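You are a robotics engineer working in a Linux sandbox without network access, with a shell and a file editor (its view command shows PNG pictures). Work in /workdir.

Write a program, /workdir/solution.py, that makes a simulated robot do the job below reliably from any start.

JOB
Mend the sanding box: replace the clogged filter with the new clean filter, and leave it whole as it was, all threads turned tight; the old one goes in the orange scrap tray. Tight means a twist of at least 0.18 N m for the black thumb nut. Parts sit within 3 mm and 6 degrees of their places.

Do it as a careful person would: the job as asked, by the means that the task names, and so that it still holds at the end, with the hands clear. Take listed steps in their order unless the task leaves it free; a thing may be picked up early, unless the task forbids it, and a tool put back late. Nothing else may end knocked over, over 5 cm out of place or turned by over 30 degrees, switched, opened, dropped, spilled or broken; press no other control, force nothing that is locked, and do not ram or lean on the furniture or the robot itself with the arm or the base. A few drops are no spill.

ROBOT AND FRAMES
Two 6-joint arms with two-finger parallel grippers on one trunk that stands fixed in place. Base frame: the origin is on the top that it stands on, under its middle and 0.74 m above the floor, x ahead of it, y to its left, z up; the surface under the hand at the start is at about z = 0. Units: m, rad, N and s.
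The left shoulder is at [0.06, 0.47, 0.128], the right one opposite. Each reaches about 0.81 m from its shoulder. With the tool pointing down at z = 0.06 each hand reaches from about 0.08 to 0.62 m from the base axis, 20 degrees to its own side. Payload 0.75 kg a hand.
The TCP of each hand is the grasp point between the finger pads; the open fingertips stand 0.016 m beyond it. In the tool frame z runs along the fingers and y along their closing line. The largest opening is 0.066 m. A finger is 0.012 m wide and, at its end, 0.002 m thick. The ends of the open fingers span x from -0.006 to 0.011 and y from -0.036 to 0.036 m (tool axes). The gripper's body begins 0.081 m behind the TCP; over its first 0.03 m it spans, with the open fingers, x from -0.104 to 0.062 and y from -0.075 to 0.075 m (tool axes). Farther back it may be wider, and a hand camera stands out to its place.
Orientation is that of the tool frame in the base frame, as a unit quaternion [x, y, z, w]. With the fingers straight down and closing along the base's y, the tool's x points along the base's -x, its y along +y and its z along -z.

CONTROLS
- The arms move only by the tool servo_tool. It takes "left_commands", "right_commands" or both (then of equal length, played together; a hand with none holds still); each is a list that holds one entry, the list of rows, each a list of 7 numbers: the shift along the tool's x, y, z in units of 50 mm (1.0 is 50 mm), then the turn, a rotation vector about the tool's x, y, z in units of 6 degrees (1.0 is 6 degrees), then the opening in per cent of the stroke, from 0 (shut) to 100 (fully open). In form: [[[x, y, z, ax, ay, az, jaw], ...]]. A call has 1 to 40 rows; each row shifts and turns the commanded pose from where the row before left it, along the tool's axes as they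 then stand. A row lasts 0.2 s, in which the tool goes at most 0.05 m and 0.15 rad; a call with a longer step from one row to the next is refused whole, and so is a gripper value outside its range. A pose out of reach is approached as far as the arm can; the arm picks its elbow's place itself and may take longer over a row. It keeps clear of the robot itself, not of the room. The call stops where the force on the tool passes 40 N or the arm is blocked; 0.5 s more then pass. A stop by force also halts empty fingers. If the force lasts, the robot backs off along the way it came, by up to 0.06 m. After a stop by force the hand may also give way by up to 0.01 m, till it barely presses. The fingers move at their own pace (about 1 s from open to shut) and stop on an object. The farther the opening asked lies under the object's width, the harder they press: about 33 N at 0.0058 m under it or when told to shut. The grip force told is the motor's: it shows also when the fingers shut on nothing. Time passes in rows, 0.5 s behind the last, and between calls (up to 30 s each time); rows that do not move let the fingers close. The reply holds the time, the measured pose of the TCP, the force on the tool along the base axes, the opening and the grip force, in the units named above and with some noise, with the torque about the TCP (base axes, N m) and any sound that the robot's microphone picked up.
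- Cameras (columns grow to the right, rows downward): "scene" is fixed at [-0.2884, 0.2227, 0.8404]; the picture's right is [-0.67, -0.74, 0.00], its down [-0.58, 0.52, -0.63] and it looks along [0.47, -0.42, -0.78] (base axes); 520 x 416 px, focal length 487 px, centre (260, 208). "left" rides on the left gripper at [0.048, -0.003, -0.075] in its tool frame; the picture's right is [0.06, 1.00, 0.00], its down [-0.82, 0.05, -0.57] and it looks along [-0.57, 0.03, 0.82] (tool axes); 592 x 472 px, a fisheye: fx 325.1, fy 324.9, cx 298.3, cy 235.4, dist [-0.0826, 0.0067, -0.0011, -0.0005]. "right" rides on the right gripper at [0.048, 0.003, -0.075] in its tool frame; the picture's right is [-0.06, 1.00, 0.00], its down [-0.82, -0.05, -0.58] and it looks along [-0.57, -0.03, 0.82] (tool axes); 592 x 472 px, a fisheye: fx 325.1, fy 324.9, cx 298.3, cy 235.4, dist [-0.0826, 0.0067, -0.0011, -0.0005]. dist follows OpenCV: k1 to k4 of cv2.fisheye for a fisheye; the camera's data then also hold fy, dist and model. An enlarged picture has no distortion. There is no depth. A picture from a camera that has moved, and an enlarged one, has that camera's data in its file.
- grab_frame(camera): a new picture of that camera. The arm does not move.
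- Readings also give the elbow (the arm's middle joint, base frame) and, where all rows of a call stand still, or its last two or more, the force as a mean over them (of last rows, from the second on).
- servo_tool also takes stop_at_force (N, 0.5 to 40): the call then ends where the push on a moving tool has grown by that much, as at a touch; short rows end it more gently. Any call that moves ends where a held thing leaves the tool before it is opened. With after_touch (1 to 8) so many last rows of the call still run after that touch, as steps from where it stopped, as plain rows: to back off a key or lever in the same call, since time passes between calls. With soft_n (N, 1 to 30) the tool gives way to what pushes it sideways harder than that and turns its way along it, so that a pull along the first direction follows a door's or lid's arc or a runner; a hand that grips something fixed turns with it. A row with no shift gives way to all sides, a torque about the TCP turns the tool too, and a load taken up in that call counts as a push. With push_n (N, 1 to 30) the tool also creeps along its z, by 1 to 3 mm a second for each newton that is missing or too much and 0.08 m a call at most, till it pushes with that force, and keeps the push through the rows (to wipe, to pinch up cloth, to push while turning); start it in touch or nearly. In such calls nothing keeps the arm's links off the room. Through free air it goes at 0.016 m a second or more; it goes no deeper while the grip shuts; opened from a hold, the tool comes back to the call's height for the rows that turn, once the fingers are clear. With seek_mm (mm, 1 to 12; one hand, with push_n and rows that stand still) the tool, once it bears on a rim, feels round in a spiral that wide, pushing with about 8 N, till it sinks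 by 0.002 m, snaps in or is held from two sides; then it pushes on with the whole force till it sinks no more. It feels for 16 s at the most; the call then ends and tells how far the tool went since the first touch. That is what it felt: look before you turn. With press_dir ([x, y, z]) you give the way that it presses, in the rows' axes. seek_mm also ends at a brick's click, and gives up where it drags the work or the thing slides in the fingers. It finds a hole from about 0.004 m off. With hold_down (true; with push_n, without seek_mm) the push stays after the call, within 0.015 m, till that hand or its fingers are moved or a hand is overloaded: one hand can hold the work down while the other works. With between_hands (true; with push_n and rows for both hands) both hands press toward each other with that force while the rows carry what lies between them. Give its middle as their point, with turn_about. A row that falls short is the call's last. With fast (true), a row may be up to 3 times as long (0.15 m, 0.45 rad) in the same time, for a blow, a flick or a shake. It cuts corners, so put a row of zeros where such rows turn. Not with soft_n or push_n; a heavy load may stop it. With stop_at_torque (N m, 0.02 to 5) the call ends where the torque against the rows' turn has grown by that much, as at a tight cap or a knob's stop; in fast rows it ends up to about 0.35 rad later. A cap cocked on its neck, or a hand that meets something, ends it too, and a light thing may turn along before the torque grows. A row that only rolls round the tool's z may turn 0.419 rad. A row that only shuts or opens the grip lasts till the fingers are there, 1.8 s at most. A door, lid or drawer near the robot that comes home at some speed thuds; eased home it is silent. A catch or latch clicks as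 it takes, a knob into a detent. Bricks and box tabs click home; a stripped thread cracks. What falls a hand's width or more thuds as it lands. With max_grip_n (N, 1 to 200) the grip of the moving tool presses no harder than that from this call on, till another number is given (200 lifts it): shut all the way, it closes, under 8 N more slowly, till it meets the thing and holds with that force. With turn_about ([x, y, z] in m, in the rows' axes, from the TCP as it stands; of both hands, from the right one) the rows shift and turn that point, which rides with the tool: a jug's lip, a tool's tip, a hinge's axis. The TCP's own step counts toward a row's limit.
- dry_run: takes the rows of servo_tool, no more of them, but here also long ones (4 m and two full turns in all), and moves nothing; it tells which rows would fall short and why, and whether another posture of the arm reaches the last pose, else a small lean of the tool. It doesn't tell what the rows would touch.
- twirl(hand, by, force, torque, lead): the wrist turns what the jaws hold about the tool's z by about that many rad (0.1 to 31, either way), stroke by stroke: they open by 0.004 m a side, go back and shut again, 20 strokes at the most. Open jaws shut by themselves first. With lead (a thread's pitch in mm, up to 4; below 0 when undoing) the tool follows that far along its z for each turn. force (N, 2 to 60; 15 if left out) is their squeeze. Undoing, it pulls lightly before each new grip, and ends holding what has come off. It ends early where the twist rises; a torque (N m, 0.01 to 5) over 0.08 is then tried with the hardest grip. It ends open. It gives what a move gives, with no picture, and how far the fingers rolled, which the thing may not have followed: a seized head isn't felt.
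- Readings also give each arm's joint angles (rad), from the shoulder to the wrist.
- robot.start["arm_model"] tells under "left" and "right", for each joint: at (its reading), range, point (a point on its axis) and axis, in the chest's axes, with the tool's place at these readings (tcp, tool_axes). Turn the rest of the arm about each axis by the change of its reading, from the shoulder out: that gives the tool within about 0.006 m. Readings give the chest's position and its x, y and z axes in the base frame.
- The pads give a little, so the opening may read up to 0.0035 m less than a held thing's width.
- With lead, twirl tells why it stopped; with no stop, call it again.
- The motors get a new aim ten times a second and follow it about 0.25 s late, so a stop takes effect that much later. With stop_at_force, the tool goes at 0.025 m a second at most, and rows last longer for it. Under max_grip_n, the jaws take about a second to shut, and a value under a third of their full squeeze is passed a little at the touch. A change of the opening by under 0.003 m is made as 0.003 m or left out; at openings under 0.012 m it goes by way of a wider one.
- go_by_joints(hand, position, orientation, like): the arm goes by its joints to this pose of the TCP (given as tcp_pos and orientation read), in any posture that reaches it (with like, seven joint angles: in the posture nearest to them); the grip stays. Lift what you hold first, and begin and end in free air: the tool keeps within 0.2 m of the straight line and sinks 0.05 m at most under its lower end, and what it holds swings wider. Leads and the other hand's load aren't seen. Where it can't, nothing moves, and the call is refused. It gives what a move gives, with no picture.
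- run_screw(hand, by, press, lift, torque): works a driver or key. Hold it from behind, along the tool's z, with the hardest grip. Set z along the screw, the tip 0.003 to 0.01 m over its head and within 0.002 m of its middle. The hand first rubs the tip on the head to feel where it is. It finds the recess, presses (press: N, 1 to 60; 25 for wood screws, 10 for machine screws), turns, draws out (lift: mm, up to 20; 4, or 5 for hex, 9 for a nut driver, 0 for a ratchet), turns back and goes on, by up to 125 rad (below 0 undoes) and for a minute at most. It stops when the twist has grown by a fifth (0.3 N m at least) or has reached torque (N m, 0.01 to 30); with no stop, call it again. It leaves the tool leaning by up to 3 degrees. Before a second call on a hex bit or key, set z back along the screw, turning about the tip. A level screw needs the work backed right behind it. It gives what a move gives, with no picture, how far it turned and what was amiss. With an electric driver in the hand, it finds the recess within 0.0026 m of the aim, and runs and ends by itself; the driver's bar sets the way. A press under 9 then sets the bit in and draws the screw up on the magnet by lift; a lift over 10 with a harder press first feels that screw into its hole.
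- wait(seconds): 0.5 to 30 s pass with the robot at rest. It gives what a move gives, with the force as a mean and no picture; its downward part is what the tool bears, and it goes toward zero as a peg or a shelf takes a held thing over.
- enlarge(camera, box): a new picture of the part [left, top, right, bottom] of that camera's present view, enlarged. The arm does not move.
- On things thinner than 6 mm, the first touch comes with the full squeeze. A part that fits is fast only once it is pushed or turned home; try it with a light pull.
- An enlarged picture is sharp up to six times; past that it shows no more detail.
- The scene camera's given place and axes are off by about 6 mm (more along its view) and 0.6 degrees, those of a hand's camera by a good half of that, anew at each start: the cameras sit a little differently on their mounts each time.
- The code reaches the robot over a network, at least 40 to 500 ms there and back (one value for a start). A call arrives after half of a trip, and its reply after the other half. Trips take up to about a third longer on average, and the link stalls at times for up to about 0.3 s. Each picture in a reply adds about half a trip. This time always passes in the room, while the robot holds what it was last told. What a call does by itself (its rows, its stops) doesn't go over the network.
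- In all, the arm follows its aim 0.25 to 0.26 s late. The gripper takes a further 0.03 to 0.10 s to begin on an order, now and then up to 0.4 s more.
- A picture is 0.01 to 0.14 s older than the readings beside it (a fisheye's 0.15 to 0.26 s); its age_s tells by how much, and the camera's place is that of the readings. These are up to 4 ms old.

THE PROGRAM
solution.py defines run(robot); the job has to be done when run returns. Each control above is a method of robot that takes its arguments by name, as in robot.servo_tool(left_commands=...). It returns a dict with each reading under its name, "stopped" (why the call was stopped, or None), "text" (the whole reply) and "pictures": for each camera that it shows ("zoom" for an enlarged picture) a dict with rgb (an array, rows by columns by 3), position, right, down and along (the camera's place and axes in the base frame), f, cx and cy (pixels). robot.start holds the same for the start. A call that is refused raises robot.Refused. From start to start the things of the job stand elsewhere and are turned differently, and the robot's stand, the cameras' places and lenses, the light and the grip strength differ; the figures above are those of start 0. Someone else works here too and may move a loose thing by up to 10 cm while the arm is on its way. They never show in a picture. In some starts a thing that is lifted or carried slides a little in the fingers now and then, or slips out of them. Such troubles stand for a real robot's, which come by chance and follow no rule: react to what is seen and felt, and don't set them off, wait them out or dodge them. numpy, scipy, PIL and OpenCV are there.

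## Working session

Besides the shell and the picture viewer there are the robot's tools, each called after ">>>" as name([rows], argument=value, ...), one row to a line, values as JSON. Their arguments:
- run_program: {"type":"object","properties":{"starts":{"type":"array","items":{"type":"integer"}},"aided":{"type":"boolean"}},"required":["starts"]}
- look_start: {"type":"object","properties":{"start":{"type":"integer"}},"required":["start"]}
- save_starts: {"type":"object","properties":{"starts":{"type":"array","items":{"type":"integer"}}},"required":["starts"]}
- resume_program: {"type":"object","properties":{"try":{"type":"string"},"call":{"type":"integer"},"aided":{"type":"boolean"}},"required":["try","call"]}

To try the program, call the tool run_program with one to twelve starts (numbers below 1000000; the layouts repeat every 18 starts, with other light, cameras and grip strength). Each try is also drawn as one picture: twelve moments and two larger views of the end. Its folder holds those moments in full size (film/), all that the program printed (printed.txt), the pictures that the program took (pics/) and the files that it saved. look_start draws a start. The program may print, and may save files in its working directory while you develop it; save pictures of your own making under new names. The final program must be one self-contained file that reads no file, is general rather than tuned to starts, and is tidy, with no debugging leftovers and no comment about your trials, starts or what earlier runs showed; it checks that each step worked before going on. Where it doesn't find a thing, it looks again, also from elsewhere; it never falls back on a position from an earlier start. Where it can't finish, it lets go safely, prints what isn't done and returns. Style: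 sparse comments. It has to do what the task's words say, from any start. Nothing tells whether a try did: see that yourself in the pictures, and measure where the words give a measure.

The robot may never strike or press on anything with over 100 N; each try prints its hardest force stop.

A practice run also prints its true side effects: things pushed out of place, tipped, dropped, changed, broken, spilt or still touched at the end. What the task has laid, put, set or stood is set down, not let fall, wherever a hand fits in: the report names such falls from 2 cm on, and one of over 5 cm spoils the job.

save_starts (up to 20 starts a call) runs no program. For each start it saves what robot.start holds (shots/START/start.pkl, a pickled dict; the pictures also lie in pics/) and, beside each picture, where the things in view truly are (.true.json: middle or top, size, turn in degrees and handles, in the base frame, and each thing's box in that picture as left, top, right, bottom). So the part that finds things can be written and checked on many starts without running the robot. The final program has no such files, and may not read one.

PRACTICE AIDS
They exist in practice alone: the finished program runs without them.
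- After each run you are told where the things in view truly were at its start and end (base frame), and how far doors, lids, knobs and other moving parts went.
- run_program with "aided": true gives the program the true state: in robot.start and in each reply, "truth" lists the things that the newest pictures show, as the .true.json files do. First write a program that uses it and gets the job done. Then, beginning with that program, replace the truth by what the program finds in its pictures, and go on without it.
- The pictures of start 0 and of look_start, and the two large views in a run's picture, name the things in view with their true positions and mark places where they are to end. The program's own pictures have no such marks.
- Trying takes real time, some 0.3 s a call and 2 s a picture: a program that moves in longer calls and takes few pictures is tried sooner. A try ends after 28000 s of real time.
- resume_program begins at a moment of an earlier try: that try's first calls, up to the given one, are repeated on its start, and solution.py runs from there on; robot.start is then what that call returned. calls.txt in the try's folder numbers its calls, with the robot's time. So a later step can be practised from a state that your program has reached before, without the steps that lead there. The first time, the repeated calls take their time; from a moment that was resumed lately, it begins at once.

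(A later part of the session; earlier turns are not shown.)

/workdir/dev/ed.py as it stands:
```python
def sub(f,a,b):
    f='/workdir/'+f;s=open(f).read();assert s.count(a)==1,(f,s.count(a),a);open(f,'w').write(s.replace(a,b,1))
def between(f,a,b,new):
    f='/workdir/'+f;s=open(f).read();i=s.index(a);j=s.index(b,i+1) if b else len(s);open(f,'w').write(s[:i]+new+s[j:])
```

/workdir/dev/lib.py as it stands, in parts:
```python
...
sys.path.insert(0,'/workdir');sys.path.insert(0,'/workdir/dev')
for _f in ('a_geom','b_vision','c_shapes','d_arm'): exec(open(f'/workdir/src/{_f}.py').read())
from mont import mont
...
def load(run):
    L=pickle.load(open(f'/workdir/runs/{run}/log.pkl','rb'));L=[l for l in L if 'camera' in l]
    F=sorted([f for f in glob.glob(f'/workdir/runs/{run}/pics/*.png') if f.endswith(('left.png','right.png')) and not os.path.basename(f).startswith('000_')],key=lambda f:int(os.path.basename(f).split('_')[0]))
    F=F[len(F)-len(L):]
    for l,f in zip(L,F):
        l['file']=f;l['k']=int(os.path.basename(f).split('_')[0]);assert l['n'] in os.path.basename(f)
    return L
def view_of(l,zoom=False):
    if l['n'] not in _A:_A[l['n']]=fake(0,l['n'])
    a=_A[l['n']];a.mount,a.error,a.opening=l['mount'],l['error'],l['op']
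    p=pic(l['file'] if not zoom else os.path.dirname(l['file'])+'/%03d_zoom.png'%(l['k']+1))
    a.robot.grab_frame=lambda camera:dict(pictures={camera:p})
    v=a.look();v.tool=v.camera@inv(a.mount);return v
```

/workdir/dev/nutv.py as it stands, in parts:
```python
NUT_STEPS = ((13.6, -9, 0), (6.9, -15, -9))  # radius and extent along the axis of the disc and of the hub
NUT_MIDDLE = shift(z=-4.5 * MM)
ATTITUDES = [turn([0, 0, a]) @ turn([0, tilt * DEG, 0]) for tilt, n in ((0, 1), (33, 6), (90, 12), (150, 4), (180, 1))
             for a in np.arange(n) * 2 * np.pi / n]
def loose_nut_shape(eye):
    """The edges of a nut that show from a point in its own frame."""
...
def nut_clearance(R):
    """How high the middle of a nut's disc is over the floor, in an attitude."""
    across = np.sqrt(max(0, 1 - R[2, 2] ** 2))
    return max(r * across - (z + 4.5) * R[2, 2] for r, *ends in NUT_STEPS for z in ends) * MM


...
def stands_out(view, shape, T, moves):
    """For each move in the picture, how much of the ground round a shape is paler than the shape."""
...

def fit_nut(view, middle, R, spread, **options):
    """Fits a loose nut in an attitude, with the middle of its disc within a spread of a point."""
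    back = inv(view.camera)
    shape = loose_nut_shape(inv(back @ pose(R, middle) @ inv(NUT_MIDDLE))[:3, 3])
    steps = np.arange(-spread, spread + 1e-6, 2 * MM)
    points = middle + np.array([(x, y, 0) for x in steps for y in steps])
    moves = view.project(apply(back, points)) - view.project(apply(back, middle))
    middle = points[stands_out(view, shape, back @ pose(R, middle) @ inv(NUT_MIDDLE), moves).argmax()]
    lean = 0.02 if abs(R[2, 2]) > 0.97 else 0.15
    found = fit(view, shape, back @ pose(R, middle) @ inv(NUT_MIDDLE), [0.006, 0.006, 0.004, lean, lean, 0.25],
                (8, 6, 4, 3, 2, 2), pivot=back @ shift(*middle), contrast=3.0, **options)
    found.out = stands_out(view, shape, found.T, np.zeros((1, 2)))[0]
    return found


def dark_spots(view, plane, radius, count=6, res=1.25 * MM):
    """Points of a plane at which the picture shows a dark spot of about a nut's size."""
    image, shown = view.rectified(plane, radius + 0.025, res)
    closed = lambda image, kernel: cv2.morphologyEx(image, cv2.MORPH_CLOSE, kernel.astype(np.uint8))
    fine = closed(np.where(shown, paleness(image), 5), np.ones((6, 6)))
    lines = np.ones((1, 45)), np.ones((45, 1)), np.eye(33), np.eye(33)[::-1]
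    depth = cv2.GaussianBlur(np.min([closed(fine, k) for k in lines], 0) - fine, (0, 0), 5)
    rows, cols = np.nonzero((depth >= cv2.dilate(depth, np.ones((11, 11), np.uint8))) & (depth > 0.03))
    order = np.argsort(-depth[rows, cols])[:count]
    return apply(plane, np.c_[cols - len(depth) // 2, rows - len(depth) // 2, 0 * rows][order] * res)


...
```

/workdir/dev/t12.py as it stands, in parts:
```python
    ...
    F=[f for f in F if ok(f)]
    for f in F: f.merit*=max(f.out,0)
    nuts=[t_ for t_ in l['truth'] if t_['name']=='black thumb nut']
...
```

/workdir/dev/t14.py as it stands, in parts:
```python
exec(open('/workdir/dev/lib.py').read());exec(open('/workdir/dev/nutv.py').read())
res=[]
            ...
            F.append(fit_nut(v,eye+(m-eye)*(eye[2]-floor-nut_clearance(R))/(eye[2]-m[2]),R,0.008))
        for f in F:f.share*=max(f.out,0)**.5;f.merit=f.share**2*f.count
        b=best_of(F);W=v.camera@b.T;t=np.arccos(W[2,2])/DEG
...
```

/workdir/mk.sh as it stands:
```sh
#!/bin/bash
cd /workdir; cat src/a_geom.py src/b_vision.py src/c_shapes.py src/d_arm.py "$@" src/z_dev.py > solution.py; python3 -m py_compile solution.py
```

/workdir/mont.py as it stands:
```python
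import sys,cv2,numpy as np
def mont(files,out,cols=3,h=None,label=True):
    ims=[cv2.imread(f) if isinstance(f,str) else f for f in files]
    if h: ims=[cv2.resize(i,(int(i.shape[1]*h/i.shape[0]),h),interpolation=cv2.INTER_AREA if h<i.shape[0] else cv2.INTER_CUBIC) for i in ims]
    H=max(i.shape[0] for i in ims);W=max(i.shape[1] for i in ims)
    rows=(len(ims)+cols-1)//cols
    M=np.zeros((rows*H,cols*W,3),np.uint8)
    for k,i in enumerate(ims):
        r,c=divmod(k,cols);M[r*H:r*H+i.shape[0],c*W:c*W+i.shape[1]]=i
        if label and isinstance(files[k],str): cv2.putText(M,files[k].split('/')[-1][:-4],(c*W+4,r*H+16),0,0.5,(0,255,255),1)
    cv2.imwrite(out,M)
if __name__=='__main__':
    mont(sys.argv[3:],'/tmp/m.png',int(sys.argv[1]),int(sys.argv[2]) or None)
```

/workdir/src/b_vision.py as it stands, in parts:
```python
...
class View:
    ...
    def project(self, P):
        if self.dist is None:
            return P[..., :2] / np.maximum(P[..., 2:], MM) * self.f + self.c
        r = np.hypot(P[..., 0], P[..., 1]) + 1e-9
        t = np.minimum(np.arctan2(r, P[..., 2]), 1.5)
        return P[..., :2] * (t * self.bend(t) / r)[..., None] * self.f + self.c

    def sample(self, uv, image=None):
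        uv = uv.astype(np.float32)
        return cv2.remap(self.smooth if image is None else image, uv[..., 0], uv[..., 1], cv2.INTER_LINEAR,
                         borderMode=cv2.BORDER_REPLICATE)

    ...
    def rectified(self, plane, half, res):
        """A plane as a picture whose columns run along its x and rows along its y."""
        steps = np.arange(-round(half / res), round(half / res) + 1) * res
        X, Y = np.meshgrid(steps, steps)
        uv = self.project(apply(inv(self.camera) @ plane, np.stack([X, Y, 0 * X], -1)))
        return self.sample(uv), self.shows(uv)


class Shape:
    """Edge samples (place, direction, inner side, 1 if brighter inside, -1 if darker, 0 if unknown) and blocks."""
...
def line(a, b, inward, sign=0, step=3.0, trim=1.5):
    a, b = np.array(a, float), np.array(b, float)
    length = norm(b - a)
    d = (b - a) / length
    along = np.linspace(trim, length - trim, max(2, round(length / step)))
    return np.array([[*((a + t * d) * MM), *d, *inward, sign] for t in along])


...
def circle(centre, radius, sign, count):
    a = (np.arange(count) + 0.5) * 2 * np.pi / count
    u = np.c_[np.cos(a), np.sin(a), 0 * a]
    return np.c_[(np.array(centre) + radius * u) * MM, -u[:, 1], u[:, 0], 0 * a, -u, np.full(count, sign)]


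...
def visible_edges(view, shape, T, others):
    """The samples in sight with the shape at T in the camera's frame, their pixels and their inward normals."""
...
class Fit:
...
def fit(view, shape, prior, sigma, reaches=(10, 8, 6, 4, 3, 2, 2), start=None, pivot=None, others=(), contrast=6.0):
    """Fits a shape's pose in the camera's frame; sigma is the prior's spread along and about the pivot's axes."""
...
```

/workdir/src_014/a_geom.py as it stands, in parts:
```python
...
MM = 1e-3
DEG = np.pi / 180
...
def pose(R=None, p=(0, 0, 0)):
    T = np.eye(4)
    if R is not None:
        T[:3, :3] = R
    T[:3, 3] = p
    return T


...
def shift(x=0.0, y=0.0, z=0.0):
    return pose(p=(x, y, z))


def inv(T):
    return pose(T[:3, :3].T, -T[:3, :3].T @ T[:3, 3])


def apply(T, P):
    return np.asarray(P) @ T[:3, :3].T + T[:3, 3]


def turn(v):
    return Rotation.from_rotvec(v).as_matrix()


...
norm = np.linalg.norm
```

View /tmp/m.png

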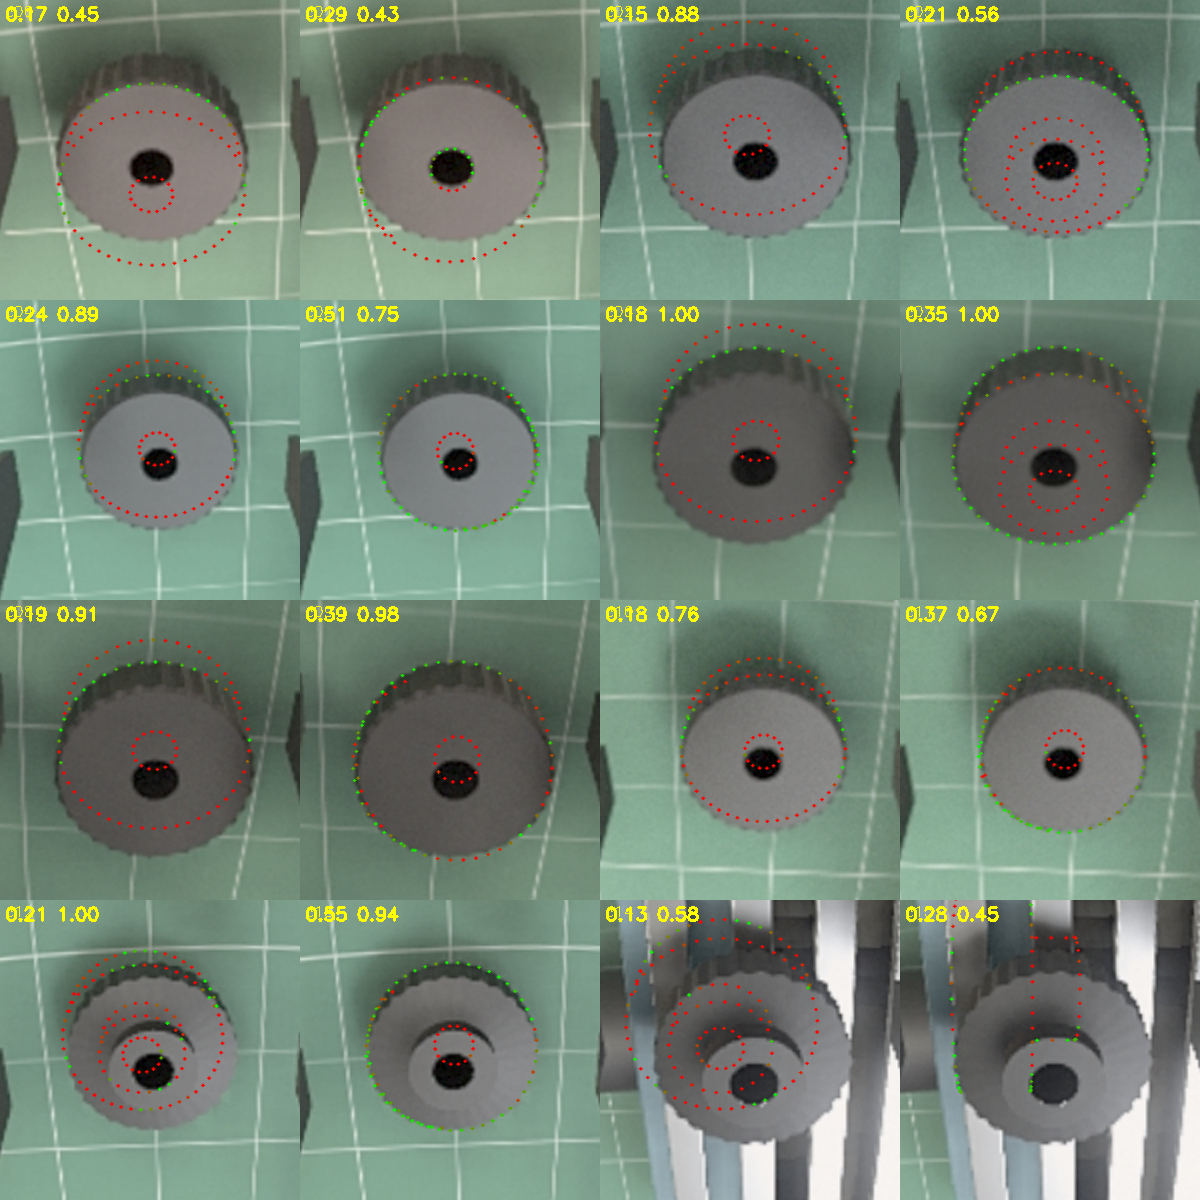

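```bash
cd /workdir && python3 - <<'E'
exec(open('dev/ed.py').read())
s=open('dev/nutv.py').read()
a=s.index('def fit_nut');b=s.index('def dark_spots')
s=s[:a]+'''def fit_nut(view, middle, R, spread, **options):
    """Fits a loose nut in an attitude, with the middle of its disc within a spread of a point."""
    back = inv(view.camera)
    at = lambda middle: back @ pose(R, middle) @ inv(NUT_MIDDLE)
    shape = loose_nut_shape(inv(at(middle))[:3, 3])
    _, _, uv, n = visible_edges(view, shape, at(middle), ())
    if len(uv) < 30:
        return Fit(at(middle))
    steps = np.arange(-spread, spread, 0.006 * norm(apply(back, middle)))
    points = middle + np.array([(x, y, 0) for x in steps for y in steps])
    moves = view.project(apply(back, points)) - view.project(apply(back, middle))
    step = norm(view.sample(uv + 2 * n + moves[:, None]) - view.sample(uv - 2 * n + moves[:, None]), axis=2)
    middle = points[((step / (step + 12)).mean(1) * (KK + stands_out(view, shape, at(middle), moves))).argmax()]
    lean = 0.02 if abs(R[2, 2]) > 0.97 else 0.15
    found = fit(view, shape, at(middle), [0.006, 0.006, 0.004, lean, lean, 0.25], (6, 4, 3, 2, 2),
                pivot=back @ shift(*middle), contrast=3.0, **options)
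    found.out = stands_out(view, shape, found.T, np.zeros((1, 2)))[0]
    return found


KK=float(os.environ.get('KK',1))
'''+s[b:]
open('dev/nutv.py','w').write(s)
s=open('dev/t14.py').read()
s=s.replace("f.share*=max(f.out,0)**.5","f.share*=max(.5+getattr(f,'out',0)/2,0)**.5")
open('dev/t14.py','w').write(s)
E
(KK=1 python3 dev/t14.py > /tmp/k1 &  KK=3 python3 dev/t14.py > /tmp/k3; wait); cut -c1-110 /tmp/k1 | head -40; cut -c1-110 /tmp/k3 | head -30
```

```text
upright 203 share [0.41 0.48 0.56 0.68] tilt [  0.62   6.68  22.35 179.61] diff [-0.05  0.04  1.42] [0.31 1.64
start0 685 True 0 [ 0.23  0.47  0.38 19.2  11.   11.23]
start3 660 True 0 [ 0.8   0.47  0.4  18.63  9.3  10.4 ]
start5 715 True 0 [ 0.27  0.49  0.52 20.86 13.79 11.47]
start24 231 True 0 [21.98  0.63  0.68 33.24 33.24 51.64]
start24 711 True 0 [32.79  0.58  0.81 27.8  27.8  27.91]
start26 231 True 0 [23.51  0.59  0.66 29.91 29.91 51.07]
start26 659 False 8 [22.27  0.62  0.67 32.39 32.39 53.34]
start26 662 False 0 [87.27  0.29 -0.08  6.63  6.63 29.16]
start26 663 False 0 [85.85  0.3  -0.08  7.13  7.13 28.45]
start26 670 False 0 [ 90.8    0.26  -0.03   5.15   5.15 147.31]
start27 220 True 0 [21.88  0.65  0.71 35.43 35.43 51.66]
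start28 650 True 0 [ 0.71  0.48  0.52 20.09 11.43 10.3 ]
start33 225 True 0 [22.2   0.52  0.69 23.33 23.33 50.63]
start35 476 True 0 [ 21.91   0.74   1.    48.14  48.14 141.02]
start35 655 True 0 [ 0.56  0.5   0.51 21.26 11.86 11.27]
start1 216 False 0 [ 97.06   0.29   0.66   8.63   8.63 118.63]
start1 223 True 0 [ 22.35   0.72   1.    44.71  44.71 122.76]
start1 741 False 0 [ 89.83   0.3   -0.12   9.39   9.39 136.98]
start1 785 True 0 [ 24.3    0.72   1.    44.74  44.74 123.22]
start1 840 True 0 [179.61   0.41   1.    20.91  20.91  28.78]
start27 829 True 180 [178.9    0.45   0.26  25.15  15.05  10.66]
start29 253 False 0 [ 95.07   0.33   0.6   10.79  10.79 111.22]
start29 261 False 0 [ 89.92   0.31  -0.11   7.85   7.85 112.82]
start32 118 True 180 [179.54   0.49   0.94  30.3   19.9   27.35]
start32 120 True 180 [179.08   0.46   0.91  25.96  17.08   9.86]
start32 121 True 180 [178.89   0.48   0.91  28.44  17.97   9.87]
start32 135 True 180 [179.07   0.44   0.91  24.44  15.11   9.71]
start32 136 True 180 [179.02   0.46   0.9   25.9   16.16   9.63]
start32 151 True 180 [179.09   0.46   0.9   26.41  18.81   9.89]
start32 152 True 180 [178.94   0.45   0.88  25.11  16.86   9.88]
start32 167 True 180 [178.92   0.47   0.93  26.92  17.35  10.28]
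start32 168 True 180 [179.03   0.46   0.94  26.09  17.73  10.26]
start32 182 True 180 [178.97   0.46   0.86  26.81  18.64  10.64]
start32 183 True 180 [179.13   0.47   0.87  27.05  17.4   10.64]
start33 119 True 0 [ 0.32  0.46  0.7  17.97 10.84 10.48]
start33 158 True 180 [179.39   0.5    0.69  30.6   20.36  29.76]
start33 161 True 180 [178.96   0.44   0.63  24.08  15.01   9.73]
start33 162 True 180 [178.98   0.43   0.63  22.42  14.85   9.4 ]
start33 176 True 180 [179.18   0.5    0.68  30.6   20.22  29.65]
upright 203 share [0.41 0.48 0.56 0.68] tilt [  0.61   6.24  22.34 179.61] diff [-0.05  0.04  1.38] [0.3  1.63
start0 685 True 0 [ 0.23  0.47  0.38 19.2  11.   11.23]
start3 660 True 0 [ 0.8   0.47  0.4  18.63  9.3  10.4 ]
start5 715 True 0 [ 0.27  0.49  0.52 20.86 13.79 11.47]
start24 231 True 0 [21.98  0.63  0.68 33.24 33.24 51.64]
start24 708 True 0 [21.61  0.63  0.69 34.27 34.27 55.12]
start24 711 True 0 [32.79  0.58  0.81 27.8  27.8  27.91]
start26 231 True 0 [23.51  0.59  0.66 29.91 29.91 51.07]
start26 659 False 8 [22.27  0.62  0.67 32.39 32.39 53.34]
start26 662 False 0 [87.26  0.3  -0.08  7.05  7.05 29.16]
start26 663 False 0 [85.85  0.3  -0.08  7.13  7.13 28.45]
start26 670 False 0 [138.36   0.2   -0.11   5.83   5.83 147.31]
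start27 220 True 0 [21.88  0.65  0.71 35.43 35.43 51.66]
start28 650 True 0 [ 0.71  0.48  0.52 20.09 11.43 10.3 ]
start35 476 True 0 [ 21.91   0.74   1.    48.14  48.14 141.02]
start35 655 True 0 [ 0.56  0.5   0.51 21.26 11.86 11.27]
start1 216 False 0 [ 96.4    0.34   0.62  11.76  11.76 118.63]
start1 223 True 0 [ 22.35   0.72   1.    44.71  44.71 122.76]
start1 741 False 0 [ 89.83   0.3   -0.12   9.39   9.39 136.98]
start1 785 True 0 [ 24.3    0.72   1.    44.74  44.74 123.22]
start1 840 True 0 [179.61   0.41   1.    20.91  20.91  28.78]
start27 829 True 180 [178.9    0.45   0.26  25.15  15.05  10.66]
start29 253 False 0 [ 32.32   0.29   0.44   8.88   8.88 111.22]
start29 261 False 0 [ 89.92   0.31  -0.11   7.85   7.85 112.82]
start32 118 True 180 [179.54   0.49   0.94  30.3   19.9   27.35]
start32 120 True 180 [179.08   0.46   0.91  25.96  17.08   9.86]
start32 121 True 180 [178.89   0.48   0.91  28.44  17.97   9.87]
start32 135 True 180 [179.05   0.44   0.91  24.19  15.11   9.71]
start32 136 True 180 [179.02   0.46   0.9   25.9   16.16   9.63]
start32 151 True 180 [179.11   0.46   0.9   26.73  18.81   9.89]
```

```bash
cd /workdir && cat > dev/t16.py <<'E'
exec(open('/workdir/dev/lib.py').read());exec(open('/workdir/dev/nutv.py').read())
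cases=[('013_start0',685,0),('013_start2',1562,0),('013_start5',713,0),('014_start19',479,0),('014_start24',516,0),('014_start24',231,0),('014_start26',231,0),('014_start27',220,0),('015_start27',802,1),('015_start27',804,1),('015_start27',220,1),('015_start32',118,1),('015_start32',120,1),('015_start33',158,1),('015_start33',161,1)]
V=[]
for r,c,up in cases:
    l=[l for l in load(r) if l['call']==c][0];V.append((l,view_of(l),up))
for t in (8,9,10,10.5,11,11.5,12):
  for rh in (6.5,6.9,7.3):
    NUT_STEPS=((13.6,-t,0),(rh,-15,-t));S=[]
    for l,v,up in V:
        m=(l['prior']@NUT_MIDDLE)[:3,3];eye=v.camera[:3,3]
        S.append(max(fit_nut(v,m+(m-eye)*k,ATTITUDES[-up],0.008).share for k in (0,.03,.06)))
    S=np.array(S);print(t,rh,S[:8].mean().round(3),S[8:].mean().round(3),S[8:])
E
python3 dev/t16.py; grep -h "black thumb nut" -A12 shots/0/pics/000_scene.true.json | tr -d ' \n' | cut -c1-400
```

```text
8 6.5 0.601 0.465 [0.56 0.52 0.49 0.45 0.4  0.46 0.38]
8 6.9 0.601 0.444 [0.54 0.47 0.45 0.43 0.38 0.46 0.37]
8 7.3 0.601 0.424 [0.51 0.46 0.43 0.4  0.35 0.45 0.38]
9 6.5 0.619 0.558 [0.68 0.62 0.6  0.52 0.47 0.54 0.48]
9 6.9 0.619 0.569 [0.69 0.65 0.61 0.51 0.48 0.54 0.49]
9 7.3 0.619 0.479 [0.56 0.53 0.49 0.45 0.4  0.48 0.44]
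10 6.5 0.643 0.551 [0.67 0.61 0.59 0.52 0.46 0.55 0.46]
10 6.9 0.643 0.574 [0.71 0.65 0.62 0.52 0.49 0.55 0.47]
10 7.3 0.643 0.468 [0.56 0.5  0.48 0.44 0.4  0.47 0.42]
10.5 6.5 0.652 0.505 [0.63 0.55 0.54 0.49 0.42 0.51 0.4 ]
10.5 6.9 0.652 0.547 [0.67 0.6  0.58 0.52 0.47 0.53 0.45]
10.5 7.3 0.652 0.45 [0.52 0.49 0.46 0.42 0.4  0.46 0.4 ]
11 6.5 0.653 0.456 [0.57 0.51 0.49 0.45 0.37 0.45 0.35]
11 6.9 0.653 0.498 [0.61 0.54 0.53 0.48 0.43 0.5  0.4 ]
11 7.3 0.653 0.463 [0.54 0.53 0.5  0.42 0.4  0.47 0.39]
11.5 6.5 0.652 0.413 [0.53 0.46 0.44 0.41 0.33 0.41 0.32]
11.5 6.9 0.652 0.446 [0.53 0.49 0.47 0.42 0.37 0.44 0.39]
11.5 7.3 0.652 0.437 [0.54 0.49 0.46 0.41 0.35 0.45 0.36]
12 6.5 0.645 0.394 [0.49 0.44 0.43 0.37 0.32 0.37 0.34]
12 6.9 0.645 0.399 [0.47 0.46 0.41 0.35 0.33 0.37 0.39]
12 7.3 0.645 0.391 [0.5  0.41 0.41 0.36 0.29 0.4  0.37]
{"time_s":0.0,"things":[{"name":"cleanfilter","centre":[0.106,-0.282,0.03],"size":[0.118,0.07,0.039],"yaw":-99.0,"tilt":0,"foot_top_z":[0.01,0.049],"box":[275,191,321,234]},{"name":"slattedgrille","centre":[0.16,-0.045,0.095],"size":[0.184,0.104,0.021],"yaw":-90.0,"tilt":0,"foot_top_z":[0.084,0.105],"box":[146,203,257,292]},{"name":"blackthumbnut","centre":[0.16,0.033,0.094],"size":[0.028,0.028,0.
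```

```bash
cd /workdir && cat runs/01[34]_*/notes.txt | grep "feels.*nut" | awk '{print $7}' | sort -n | awk '{a[NR]=$1} END{for(i=1;i<=8;i++)printf a[i]" ";print "| n",NR,"median",a[int(NR/2)]}'; grep -h "feels.*nut" runs/015_start27/notes.txt | awk '{printf $7" "}' | cut -c1-400; echo; cat runs/01[34]_*/notes.txt | grep "feels.*nut" | tr -d '[]' | awk '{print $13}' | sort -n | awk '{a[NR]=$1} END{print a[1],a[2],a[3],a[NR-2],a[NR-1],a[NR]}'
sed -i 's/NUT_STEPS = ((13.6, -9, 0), (6.9, -15, -9))/NUT_STEPS = ((13.6, -10, 0), (6.9, -15, -10))/; s/shift(z=-4.5 \* MM)/shift(z=-5 * MM)/; s/(z + 4.5)/(z + 5)/; s/lean = 0.02 if abs(R\[2, 2\]) > 0.97 else 0.15/lean = 0.04/; s/lean, lean, 0.25\]/lean, lean, 0.3]/; s/(33, 6), (90, 12), (150, 4)/(35, 8), (90, 12), (155, 4)/' dev/nutv.py
sed -i 's/for f in F: f.merit\*=max(f.out,0)/F=[f for f in F if f.count];[setattr(f,"merit",f.merit*max(f.out,0)) for f in F]/' dev/t12.py
(python3 dev/t14.py > /tmp/k1 & python3 dev/t12.py 2 6 > /tmp/k2; wait); awk '$3!="False"' /tmp/k1 | grep -v "True 180 \[1[78]\|True 0 \[ [0-9]" | cut -c1-110 | head -30; cut -c1-170 /tmp/k2 | head -50
```

```text
0.64 0.65 0.66 0.66 0.66 0.67 0.67 0.67 | n 122 median 0.75
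0.72 0.42 0.73 0.74 0.71 0.42 0.43 0.54 0.52 0.48 0.5 0.5 0.47 0.47 0.48 0.49 0.49 0.51 0.48 0.51 0.51 0.5 0.51 0.54 0.46 0.45 0.5 0.51 0.46 0.26 0.23 0.25 0.33 0.3 0.25 0.24 0.27 0.26 0.25 0.27 0.27 0.27 0.27 0.33 0.25 0.29 0.28 0.27 0.26 0.28 0.26 0.28 0.27 0.28 0.26 0.3 0.27 0.28 0.26 0.25 0.24 0.26 0.23 0.33 0.26 0.29 0.26 0.27 0.29 0.28 0.29 0.26 0.26 0.3 0.28 0.31 0.27 0.29 0.26 0.27 0.24 0.

-1.69 -1.63 -1.56 1.12 1.13 1.18
upright 203 share [0.4  0.51 0.58 0.72] tilt [  1.2    2.05   2.74 155.9 ] diff [-0.02 -0.21  0.66] [0.23 1.37
start1 785 True 0 [155.9    0.5    1.    28.78  28.78 123.72]
start1 840 True 0 [155.07   0.4    1.    15.42  15.42  29.28]
27 211 3s T0 0.79/0.99 m64 t1|T180 0.70/1.00 m62 t180|port 0.37/0.45 m7|junk 0.39/0.87 m15
27 819 3s T0 0.72/0.30 m16 t0|T180 0.78/0.70 m54 t180|port 0.51/0.89 m23|junk 0.66/0.22 m10
29 104 3s T0 0.78/1.00 m54 t1|T0 0.58/0.69 m14 t89|port 0.41/0.66 m11|junk 0.58/0.82 m24
29 240 3s T0 0.83/0.95 m67 t1|T33 0.62/0.72 m28 t34|port 0.54/0.75 m21|tab 0.56/0.69 m26|junk 0.57/0.57 m19
29 248 3s T0 0.71/0.94 m48 t2|T33:-|port 0.36/0.78 m13|junk 0.40/0.82 m18
29 255 3s T0 0.83/0.81 m42 t1|T33 0.74/0.87 m47 t35|port 0.39/0.74 m16|tab 0.50/0.63 m19|junk 0.51/0.27 m8
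29 259 4s T0 0.80/0.97 m55 t0|T33:-|port 0.45/0.74 m16|tab 0.54/0.48 m6|junk 0.34/0.38 m6
32 97 3s T180 0.63/0.90 m46 t180|T0:-|port 0.46/0.88 m19|tab 0.52/0.29 m10|junk 0.26/0.26 m2
32 102 3s T180 0.68/0.90 m59 t180|T0:-|port 0.46/0.76 m17|tab 0.59/0.46 m17|junk 0.40/0.56 m11
32 109 3s T180 0.60/0.86 m44 t180|T0:-|port 0.37/0.82 m11|junk 0.40/0.32 m7
32 113 3s T180 0.66/0.88 m48 t179|T0 0.57/0.88 m29 t1|port 0.48/0.54 m13|junk 0.36/0.55 m6
32 143 3s T180 0.69/0.87 m51 t180|T0 0.56/0.93 m30 t1|port 0.38/0.78 m12|junk 0.47/0.52 m12
32 175 3s T180 0.69/0.88 m53 t179|T0 0.58/0.94 m32 t1|port 0.40/0.87 m16|junk 0.48/0.52 m13
33 108 3s T0 0.64/0.68 m24 t0|T0 0.64/0.84 m35 t1|port 0.41/0.67 m14|junk 0.37/0.76 m14
33 134 3s T180:-|T0:-|port 0.45/0.79 m23|junk 0.47/0.35 m8
33 140 3s T180:-|T0:-|junk 0.50/0.31 m8
33 145 3s T180 0.64/0.58 m30 t180|T0 0.61/0.83 m31 t2|port 0.44/0.69 m14|tab 0.51/0.58 m16|junk 0.46/0.56 m11
33 149 3s T180 0.66/0.58 m31 t180|T0 0.59/0.88 m31 t1|port 0.54/0.44 m13|junk 0.26/0.43 m4
33 187 3s T180 0.69/0.58 m34 t180|T0 0.60/0.86 m31 t1|port 0.35/0.84 m14|junk 0.36/0.37 m5
1 210 3s T0 0.83/0.99 m70 t1|T90 0.76/0.70 m42 t93|port 0.38/0.65 m11|tab 0.55/0.58 m18|junk 0.46/0.83 m18
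1 214 3s T0 0.87/0.95 m73 t1|T90 0.60/0.90 m39 t90|port 0.43/0.94 m21|junk 0.62/0.67 m31
1 221 3s T0 0.79/0.97 m62 t2|T90 0.68/0.84 m38 t90|port 0.32/0.73 m7|tab 0.54/0.51 m22|junk 0.59/0.62 m22
1 770 3s T0 0.80/1.00 m64 t0|T90:-|port 0.45/0.75 m18|junk 0.58/0.63 m22
1 776 3s T0:-|T90:-|junk 0.45/0.48 m12
1 781 3s T0:-|T90 0.56/0.86 m33 t88|port 0.43/0.73 m13|junk 0.80/0.46 m18
4 105 3s T0 0.73/0.73 m35 t1|T0 0.53/0.90 m22 t34|port 0.44/0.84 m20|tab 0.56/0.07 m3|junk 0.35/0.08 m1
```

```bash
cd /workdir && cp -r src src_015 && cat > src/c_nut.py <<'E'


# ---------------------------------------------------------------- a nut that may have fallen over

NUT_STEPS = ((13.6, -10, 0), (6.9, -15, -10))  # radius and extent along the axis of the disc and of the hub
DISC = shift(z=-5 * MM)  # the middle of the disc
ATTITUDES = [turn([0, 0, a]) @ turn([0, tilt * DEG, 0]) for tilt, n in ((0, 1), (35, 8), (90, 12), (155, 4), (180, 1))
             for a in np.arange(n) * 2 * np.pi / n]


def loose_nut_shape(eye):
    """The edges of a nut that show from a point in its own frame."""
    side = np.cross((0, 0, 1), eye + (1e-6, 0, 0))
    side /= norm(side)
    edges = [circle((0, 0, z), 3.1, -1, 16) for z in (0, -15) if abs(eye[2]) > 0.35 * norm(eye)]
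    for r, *ends in NUT_STEPS:
        edges += [circle((0, 0, z), r, 0, round(3.5 * r)) for z in ends]
        edges += [line(*(s * r * side + (0, 0, z) for z in ends), -s * side, -1, 1.8, 1) for s in (1, -1)
                  if abs(eye[2]) < 0.8 * norm(eye)]
    E = np.vstack(edges)
    sight = E[:, None, :3] + (eye - E[:, None, :3]) / norm(eye) * np.arange(1, 30)[:, None] * MM
    radius, z = norm(sight[..., :2], axis=2) / MM, sight[..., 2] / MM
    covered = sum((radius < r - 0.15) & (low < z) & (z < high) for r, low, high in NUT_STEPS)
    return Shape([E[~covered.any(1)]])


def disc_height(R):
    """How high the middle of a nut's disc is over the floor, in an attitude."""
    across = np.sqrt(max(0, 1 - R[2, 2] ** 2))
    return max(r * across - (z + 5) * R[2, 2] for r, *ends in NUT_STEPS for z in ends) * MM


def paleness(rgb):
    """Low for black and grey, high for what is bright or coloured."""
    return np.log(3 * rgb.max(-1) - 2 * rgb.min(-1) + 10)


def stands_out(view, shape, T, moves):
    """For each move in the picture, how much of the ground round a shape is paler than the shape."""
    hull = cv2.convexHull(view.project(apply(T, shape.edges[:, :3])).astype(np.float32))[:, 0]
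    hull = np.vstack([hull, hull[:1]])
    way = np.r_[0, np.cumsum(norm(np.diff(hull, axis=0), axis=1))]
    rim = np.c_[tuple(np.interp(np.arange(24) / 24 * way[-1], way, u) for u in hull.T)]
    rings = rim.mean(0) + (rim - rim.mean(0)) * np.array([0.35, 0.6, 0.82, 1.15, 1.3])[:, None, None]
    pale = paleness(view.sample(rings.reshape(-1, 2) + moves[:, None])).reshape(-1, 5, 24)
    inner = np.percentile(pale[:, :3], 88, axis=(1, 2))
    return np.clip((pale[:, 3:].mean(1) - inner[:, None]) / 0.3, -0.3, 1).mean(1)


def fit_loose_nut(view, middle, R):
    """Fits a nut in an attitude, with the middle of its disc near a point."""
    back = inv(view.camera)
    at = lambda middle: back @ pose(R, middle) @ inv(DISC)
    shape = loose_nut_shape(inv(at(middle))[:3, 3])
    _, _, uv, n = visible_edges(view, shape, at(middle), ())
    if len(uv) < 30:
        return Fit(at(middle))
    steps = np.arange(-12 * MM, 12 * MM, 0.006 * norm(apply(back, middle)))
    points = middle + np.array([(x, y, 0) for x in steps for y in steps])
    moves = view.project(apply(back, points)) - view.project(apply(back, middle))
    step = norm(view.sample(uv + 2 * n + moves[:, None]) - view.sample(uv - 2 * n + moves[:, None]), axis=2)
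    middle = points[((step / (step + 12)).mean(1) * (1 + stands_out(view, shape, at(middle), moves))).argmax()]
    found = fit(view, shape, at(middle), [0.006, 0.006, 0.004, 0.04, 0.04, 0.3], (6, 4, 3, 2, 2),
                pivot=back @ shift(*middle), contrast=3.0)
    found.merit *= max(0.1, stands_out(view, shape, found.T, np.zeros((1, 2)))[0])
    return found


def dark_spots(view, centre, radius, count, res=1.25 * MM):
    """Points level with a centre at which the picture shows a dark spot of about a nut's size."""
    image, shown = view.rectified(shift(*centre), radius + 0.025, res)
    closed = lambda image, kernel: cv2.morphologyEx(image, cv2.MORPH_CLOSE, kernel.astype(np.uint8))
    fine = closed(np.where(shown, paleness(image), 5), np.ones((6, 6)))
    lines = np.ones((1, 45)), np.ones((45, 1)), np.eye(33), np.eye(33)[::-1]
    depth = cv2.GaussianBlur(np.min([closed(fine, k) for k in lines], 0) - fine, (0, 0), 5)
    rows, cols = np.nonzero((depth >= cv2.dilate(depth, np.ones((11, 11), np.uint8))) & (depth > 0.03))
    order = np.argsort(-depth[rows, cols])[:count]
    return list(centre + np.c_[cols - len(depth) // 2, rows - len(depth) // 2, 0 * rows][order] * res)


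def search_nut(view, spots, floors, attitudes=ATTITUDES):
    """Fits of a nut that lies on one of the floors, in line with one of the spots."""
    eye = view.camera[:3, 3]
    return [fit_loose_nut(view, eye + (spot - eye) * (eye[2] - floor - disc_height(R)) / (eye[2] - spot[2]), R)
            for spot in spots for floor in floors for R in attitudes]
E
sed -i 's#src/c_shapes.py src/d_arm.py#src/c_shapes.py src/c_nut.py src/d_arm.py#' mk.sh && sed -i "s/'c_shapes','d_arm'/'c_shapes','c_nut','d_arm'/" dev/lib.py && cat dev/ed.py dev/mock.py
```

```text
def sub(f,a,b):
    f='/workdir/'+f;s=open(f).read();assert s.count(a)==1,(f,s.count(a),a);open(f,'w').write(s.replace(a,b,1))
def between(f,a,b,new):
    f='/workdir/'+f;s=open(f).read();i=s.index(a);j=s.index(b,i+1) if b else len(s);open(f,'w').write(s[:i]+new+s[j:])
# kinematic stand-in that only exercises the code paths
import os,pickle,json,sys,numpy as np,cv2
os.makedirs('/tmp/mock',exist_ok=True);os.chdir('/tmp/mock');os.system('rm -f *.txt')
G={};exec(open('/workdir/solution.py').read(),G);globals().update({k:v for k,v in G.items() if not k.startswith('__')})
S=pickle.load(open(f'/workdir/shots/{sys.argv[1] if len(sys.argv)>1 else 1}/start.pkl','rb'))
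class Bot:
    class Refused(Exception):pass
    def __init__(s):
        s.start=S;s.r={k:v for k,v in S.items() if k!='pictures'};s.K={n:Arm(s,n) for n in ('left','right')};s.r['text']='';s.r['stopped']=None;s.turn={'left':0,'right':0}
    def servo_tool(s,**k):
        s.r['stopped']=None
        for n,a in s.K.items():
            if n+'_commands' not in k:continue
            rows=k[n+'_commands'][0];assert 1<=len(rows)<=40
            T=a.read;q=a.q
            for r in rows:
                r=np.array(r);assert norm(r[:3])<=1.0001 and (norm(r[3:6])*6*DEG<=.15 or (not r[:5].any() and abs(r[5])*6*DEG<=.419)),r
                T=T@pose(turn(r[3:6]*6*DEG),r[:3]*.05);q=a.solve(T,q)
                if r[6]==0 and not r[:2].any(): s.turn[n]+=r[5]*6*DEG
            if not (np.all(q>a.limits[:,0]-.02) and np.all(q<a.limits[:,1]+.02)): print('LIMIT',n,q,T[:3,3])
            s.r[n+'_tcp_pos']=T[:3,3];s.r[n+'_orientation']=Rotation.from_matrix(T[:3,:3]).as_quat();s.r[n+'_joint angles']=np.insert(q,2,0)
            s.r[n+'_opening']=r[6]*.00066 if r[6]>0 else (s.r[n+'_opening'] if s.r[n+'_opening']<.027 and s.was[n]==0 else .0265 if s.r[n+'_opening']>.03 else .006)
            s.r[n+'_wrist_force']=[0,0,9*(T[2,3]<FLOOR[0])];s.was[n]=r[6];s.r[n+'_moment']=[0,0,.4]
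            if 'stop_at_torque' in k and s.turn[n]>-12:s.r['stopped']='torque';s.r[n+'_moment']=[0,0,.3]
            a.take(s.r);s.r['clock']+=len(rows)*.2+.7
        return dict(s.r)
    was={'left':1,'right':1}
    def twirl(s,**k):return dict(s.r)
    def wait(s,**k):return dict(s.r)
    def grab_frame(s,camera):
        p=dict(S['pictures'][camera])
        if camera!='scene':
            C=s.K[camera].read@s.K[camera].given_mount;p.update(position=C[:3,3],right=C[:3,0],down=C[:3,1],along=C[:3,2])
        return dict(pictures={camera:p})
fit0,cand0=G['fit'],G['candidates']
def fit(view,shape,prior,*a,**k):
    if view.dist is None:return fit0(view,shape,prior,*a,**k)
    fit0(view,shape,prior,*a,**k);return Fit(prior,.9,200)
def cand(view,shape,planes,*a,**k):
    c=cand0(view,shape,planes,*a,**k);return c if view.dist is None else [planes[len(planes)//2]]
or0=G['is_orange'];G['is_orange']=lambda *a:(or0(*a),True)[1]
G['FRICTION']*=0;G['fit']=fit;G['candidates']=cand
low0=Hands.lower;FLOOR=[-1]
def low(s,arm,place,*a,**k):
    FLOOR[0]=(place@inv(arm.held))[2,3];r=low0(s,arm,place,*a,**k);FLOOR[0]=-1;return r
Hands.lower=low
G['run'](Bot())
os.system('grep -A30 CRASH notes.txt; grep -e MISHAP -e ===== notes.txt; tail -1 notes.txt')
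```

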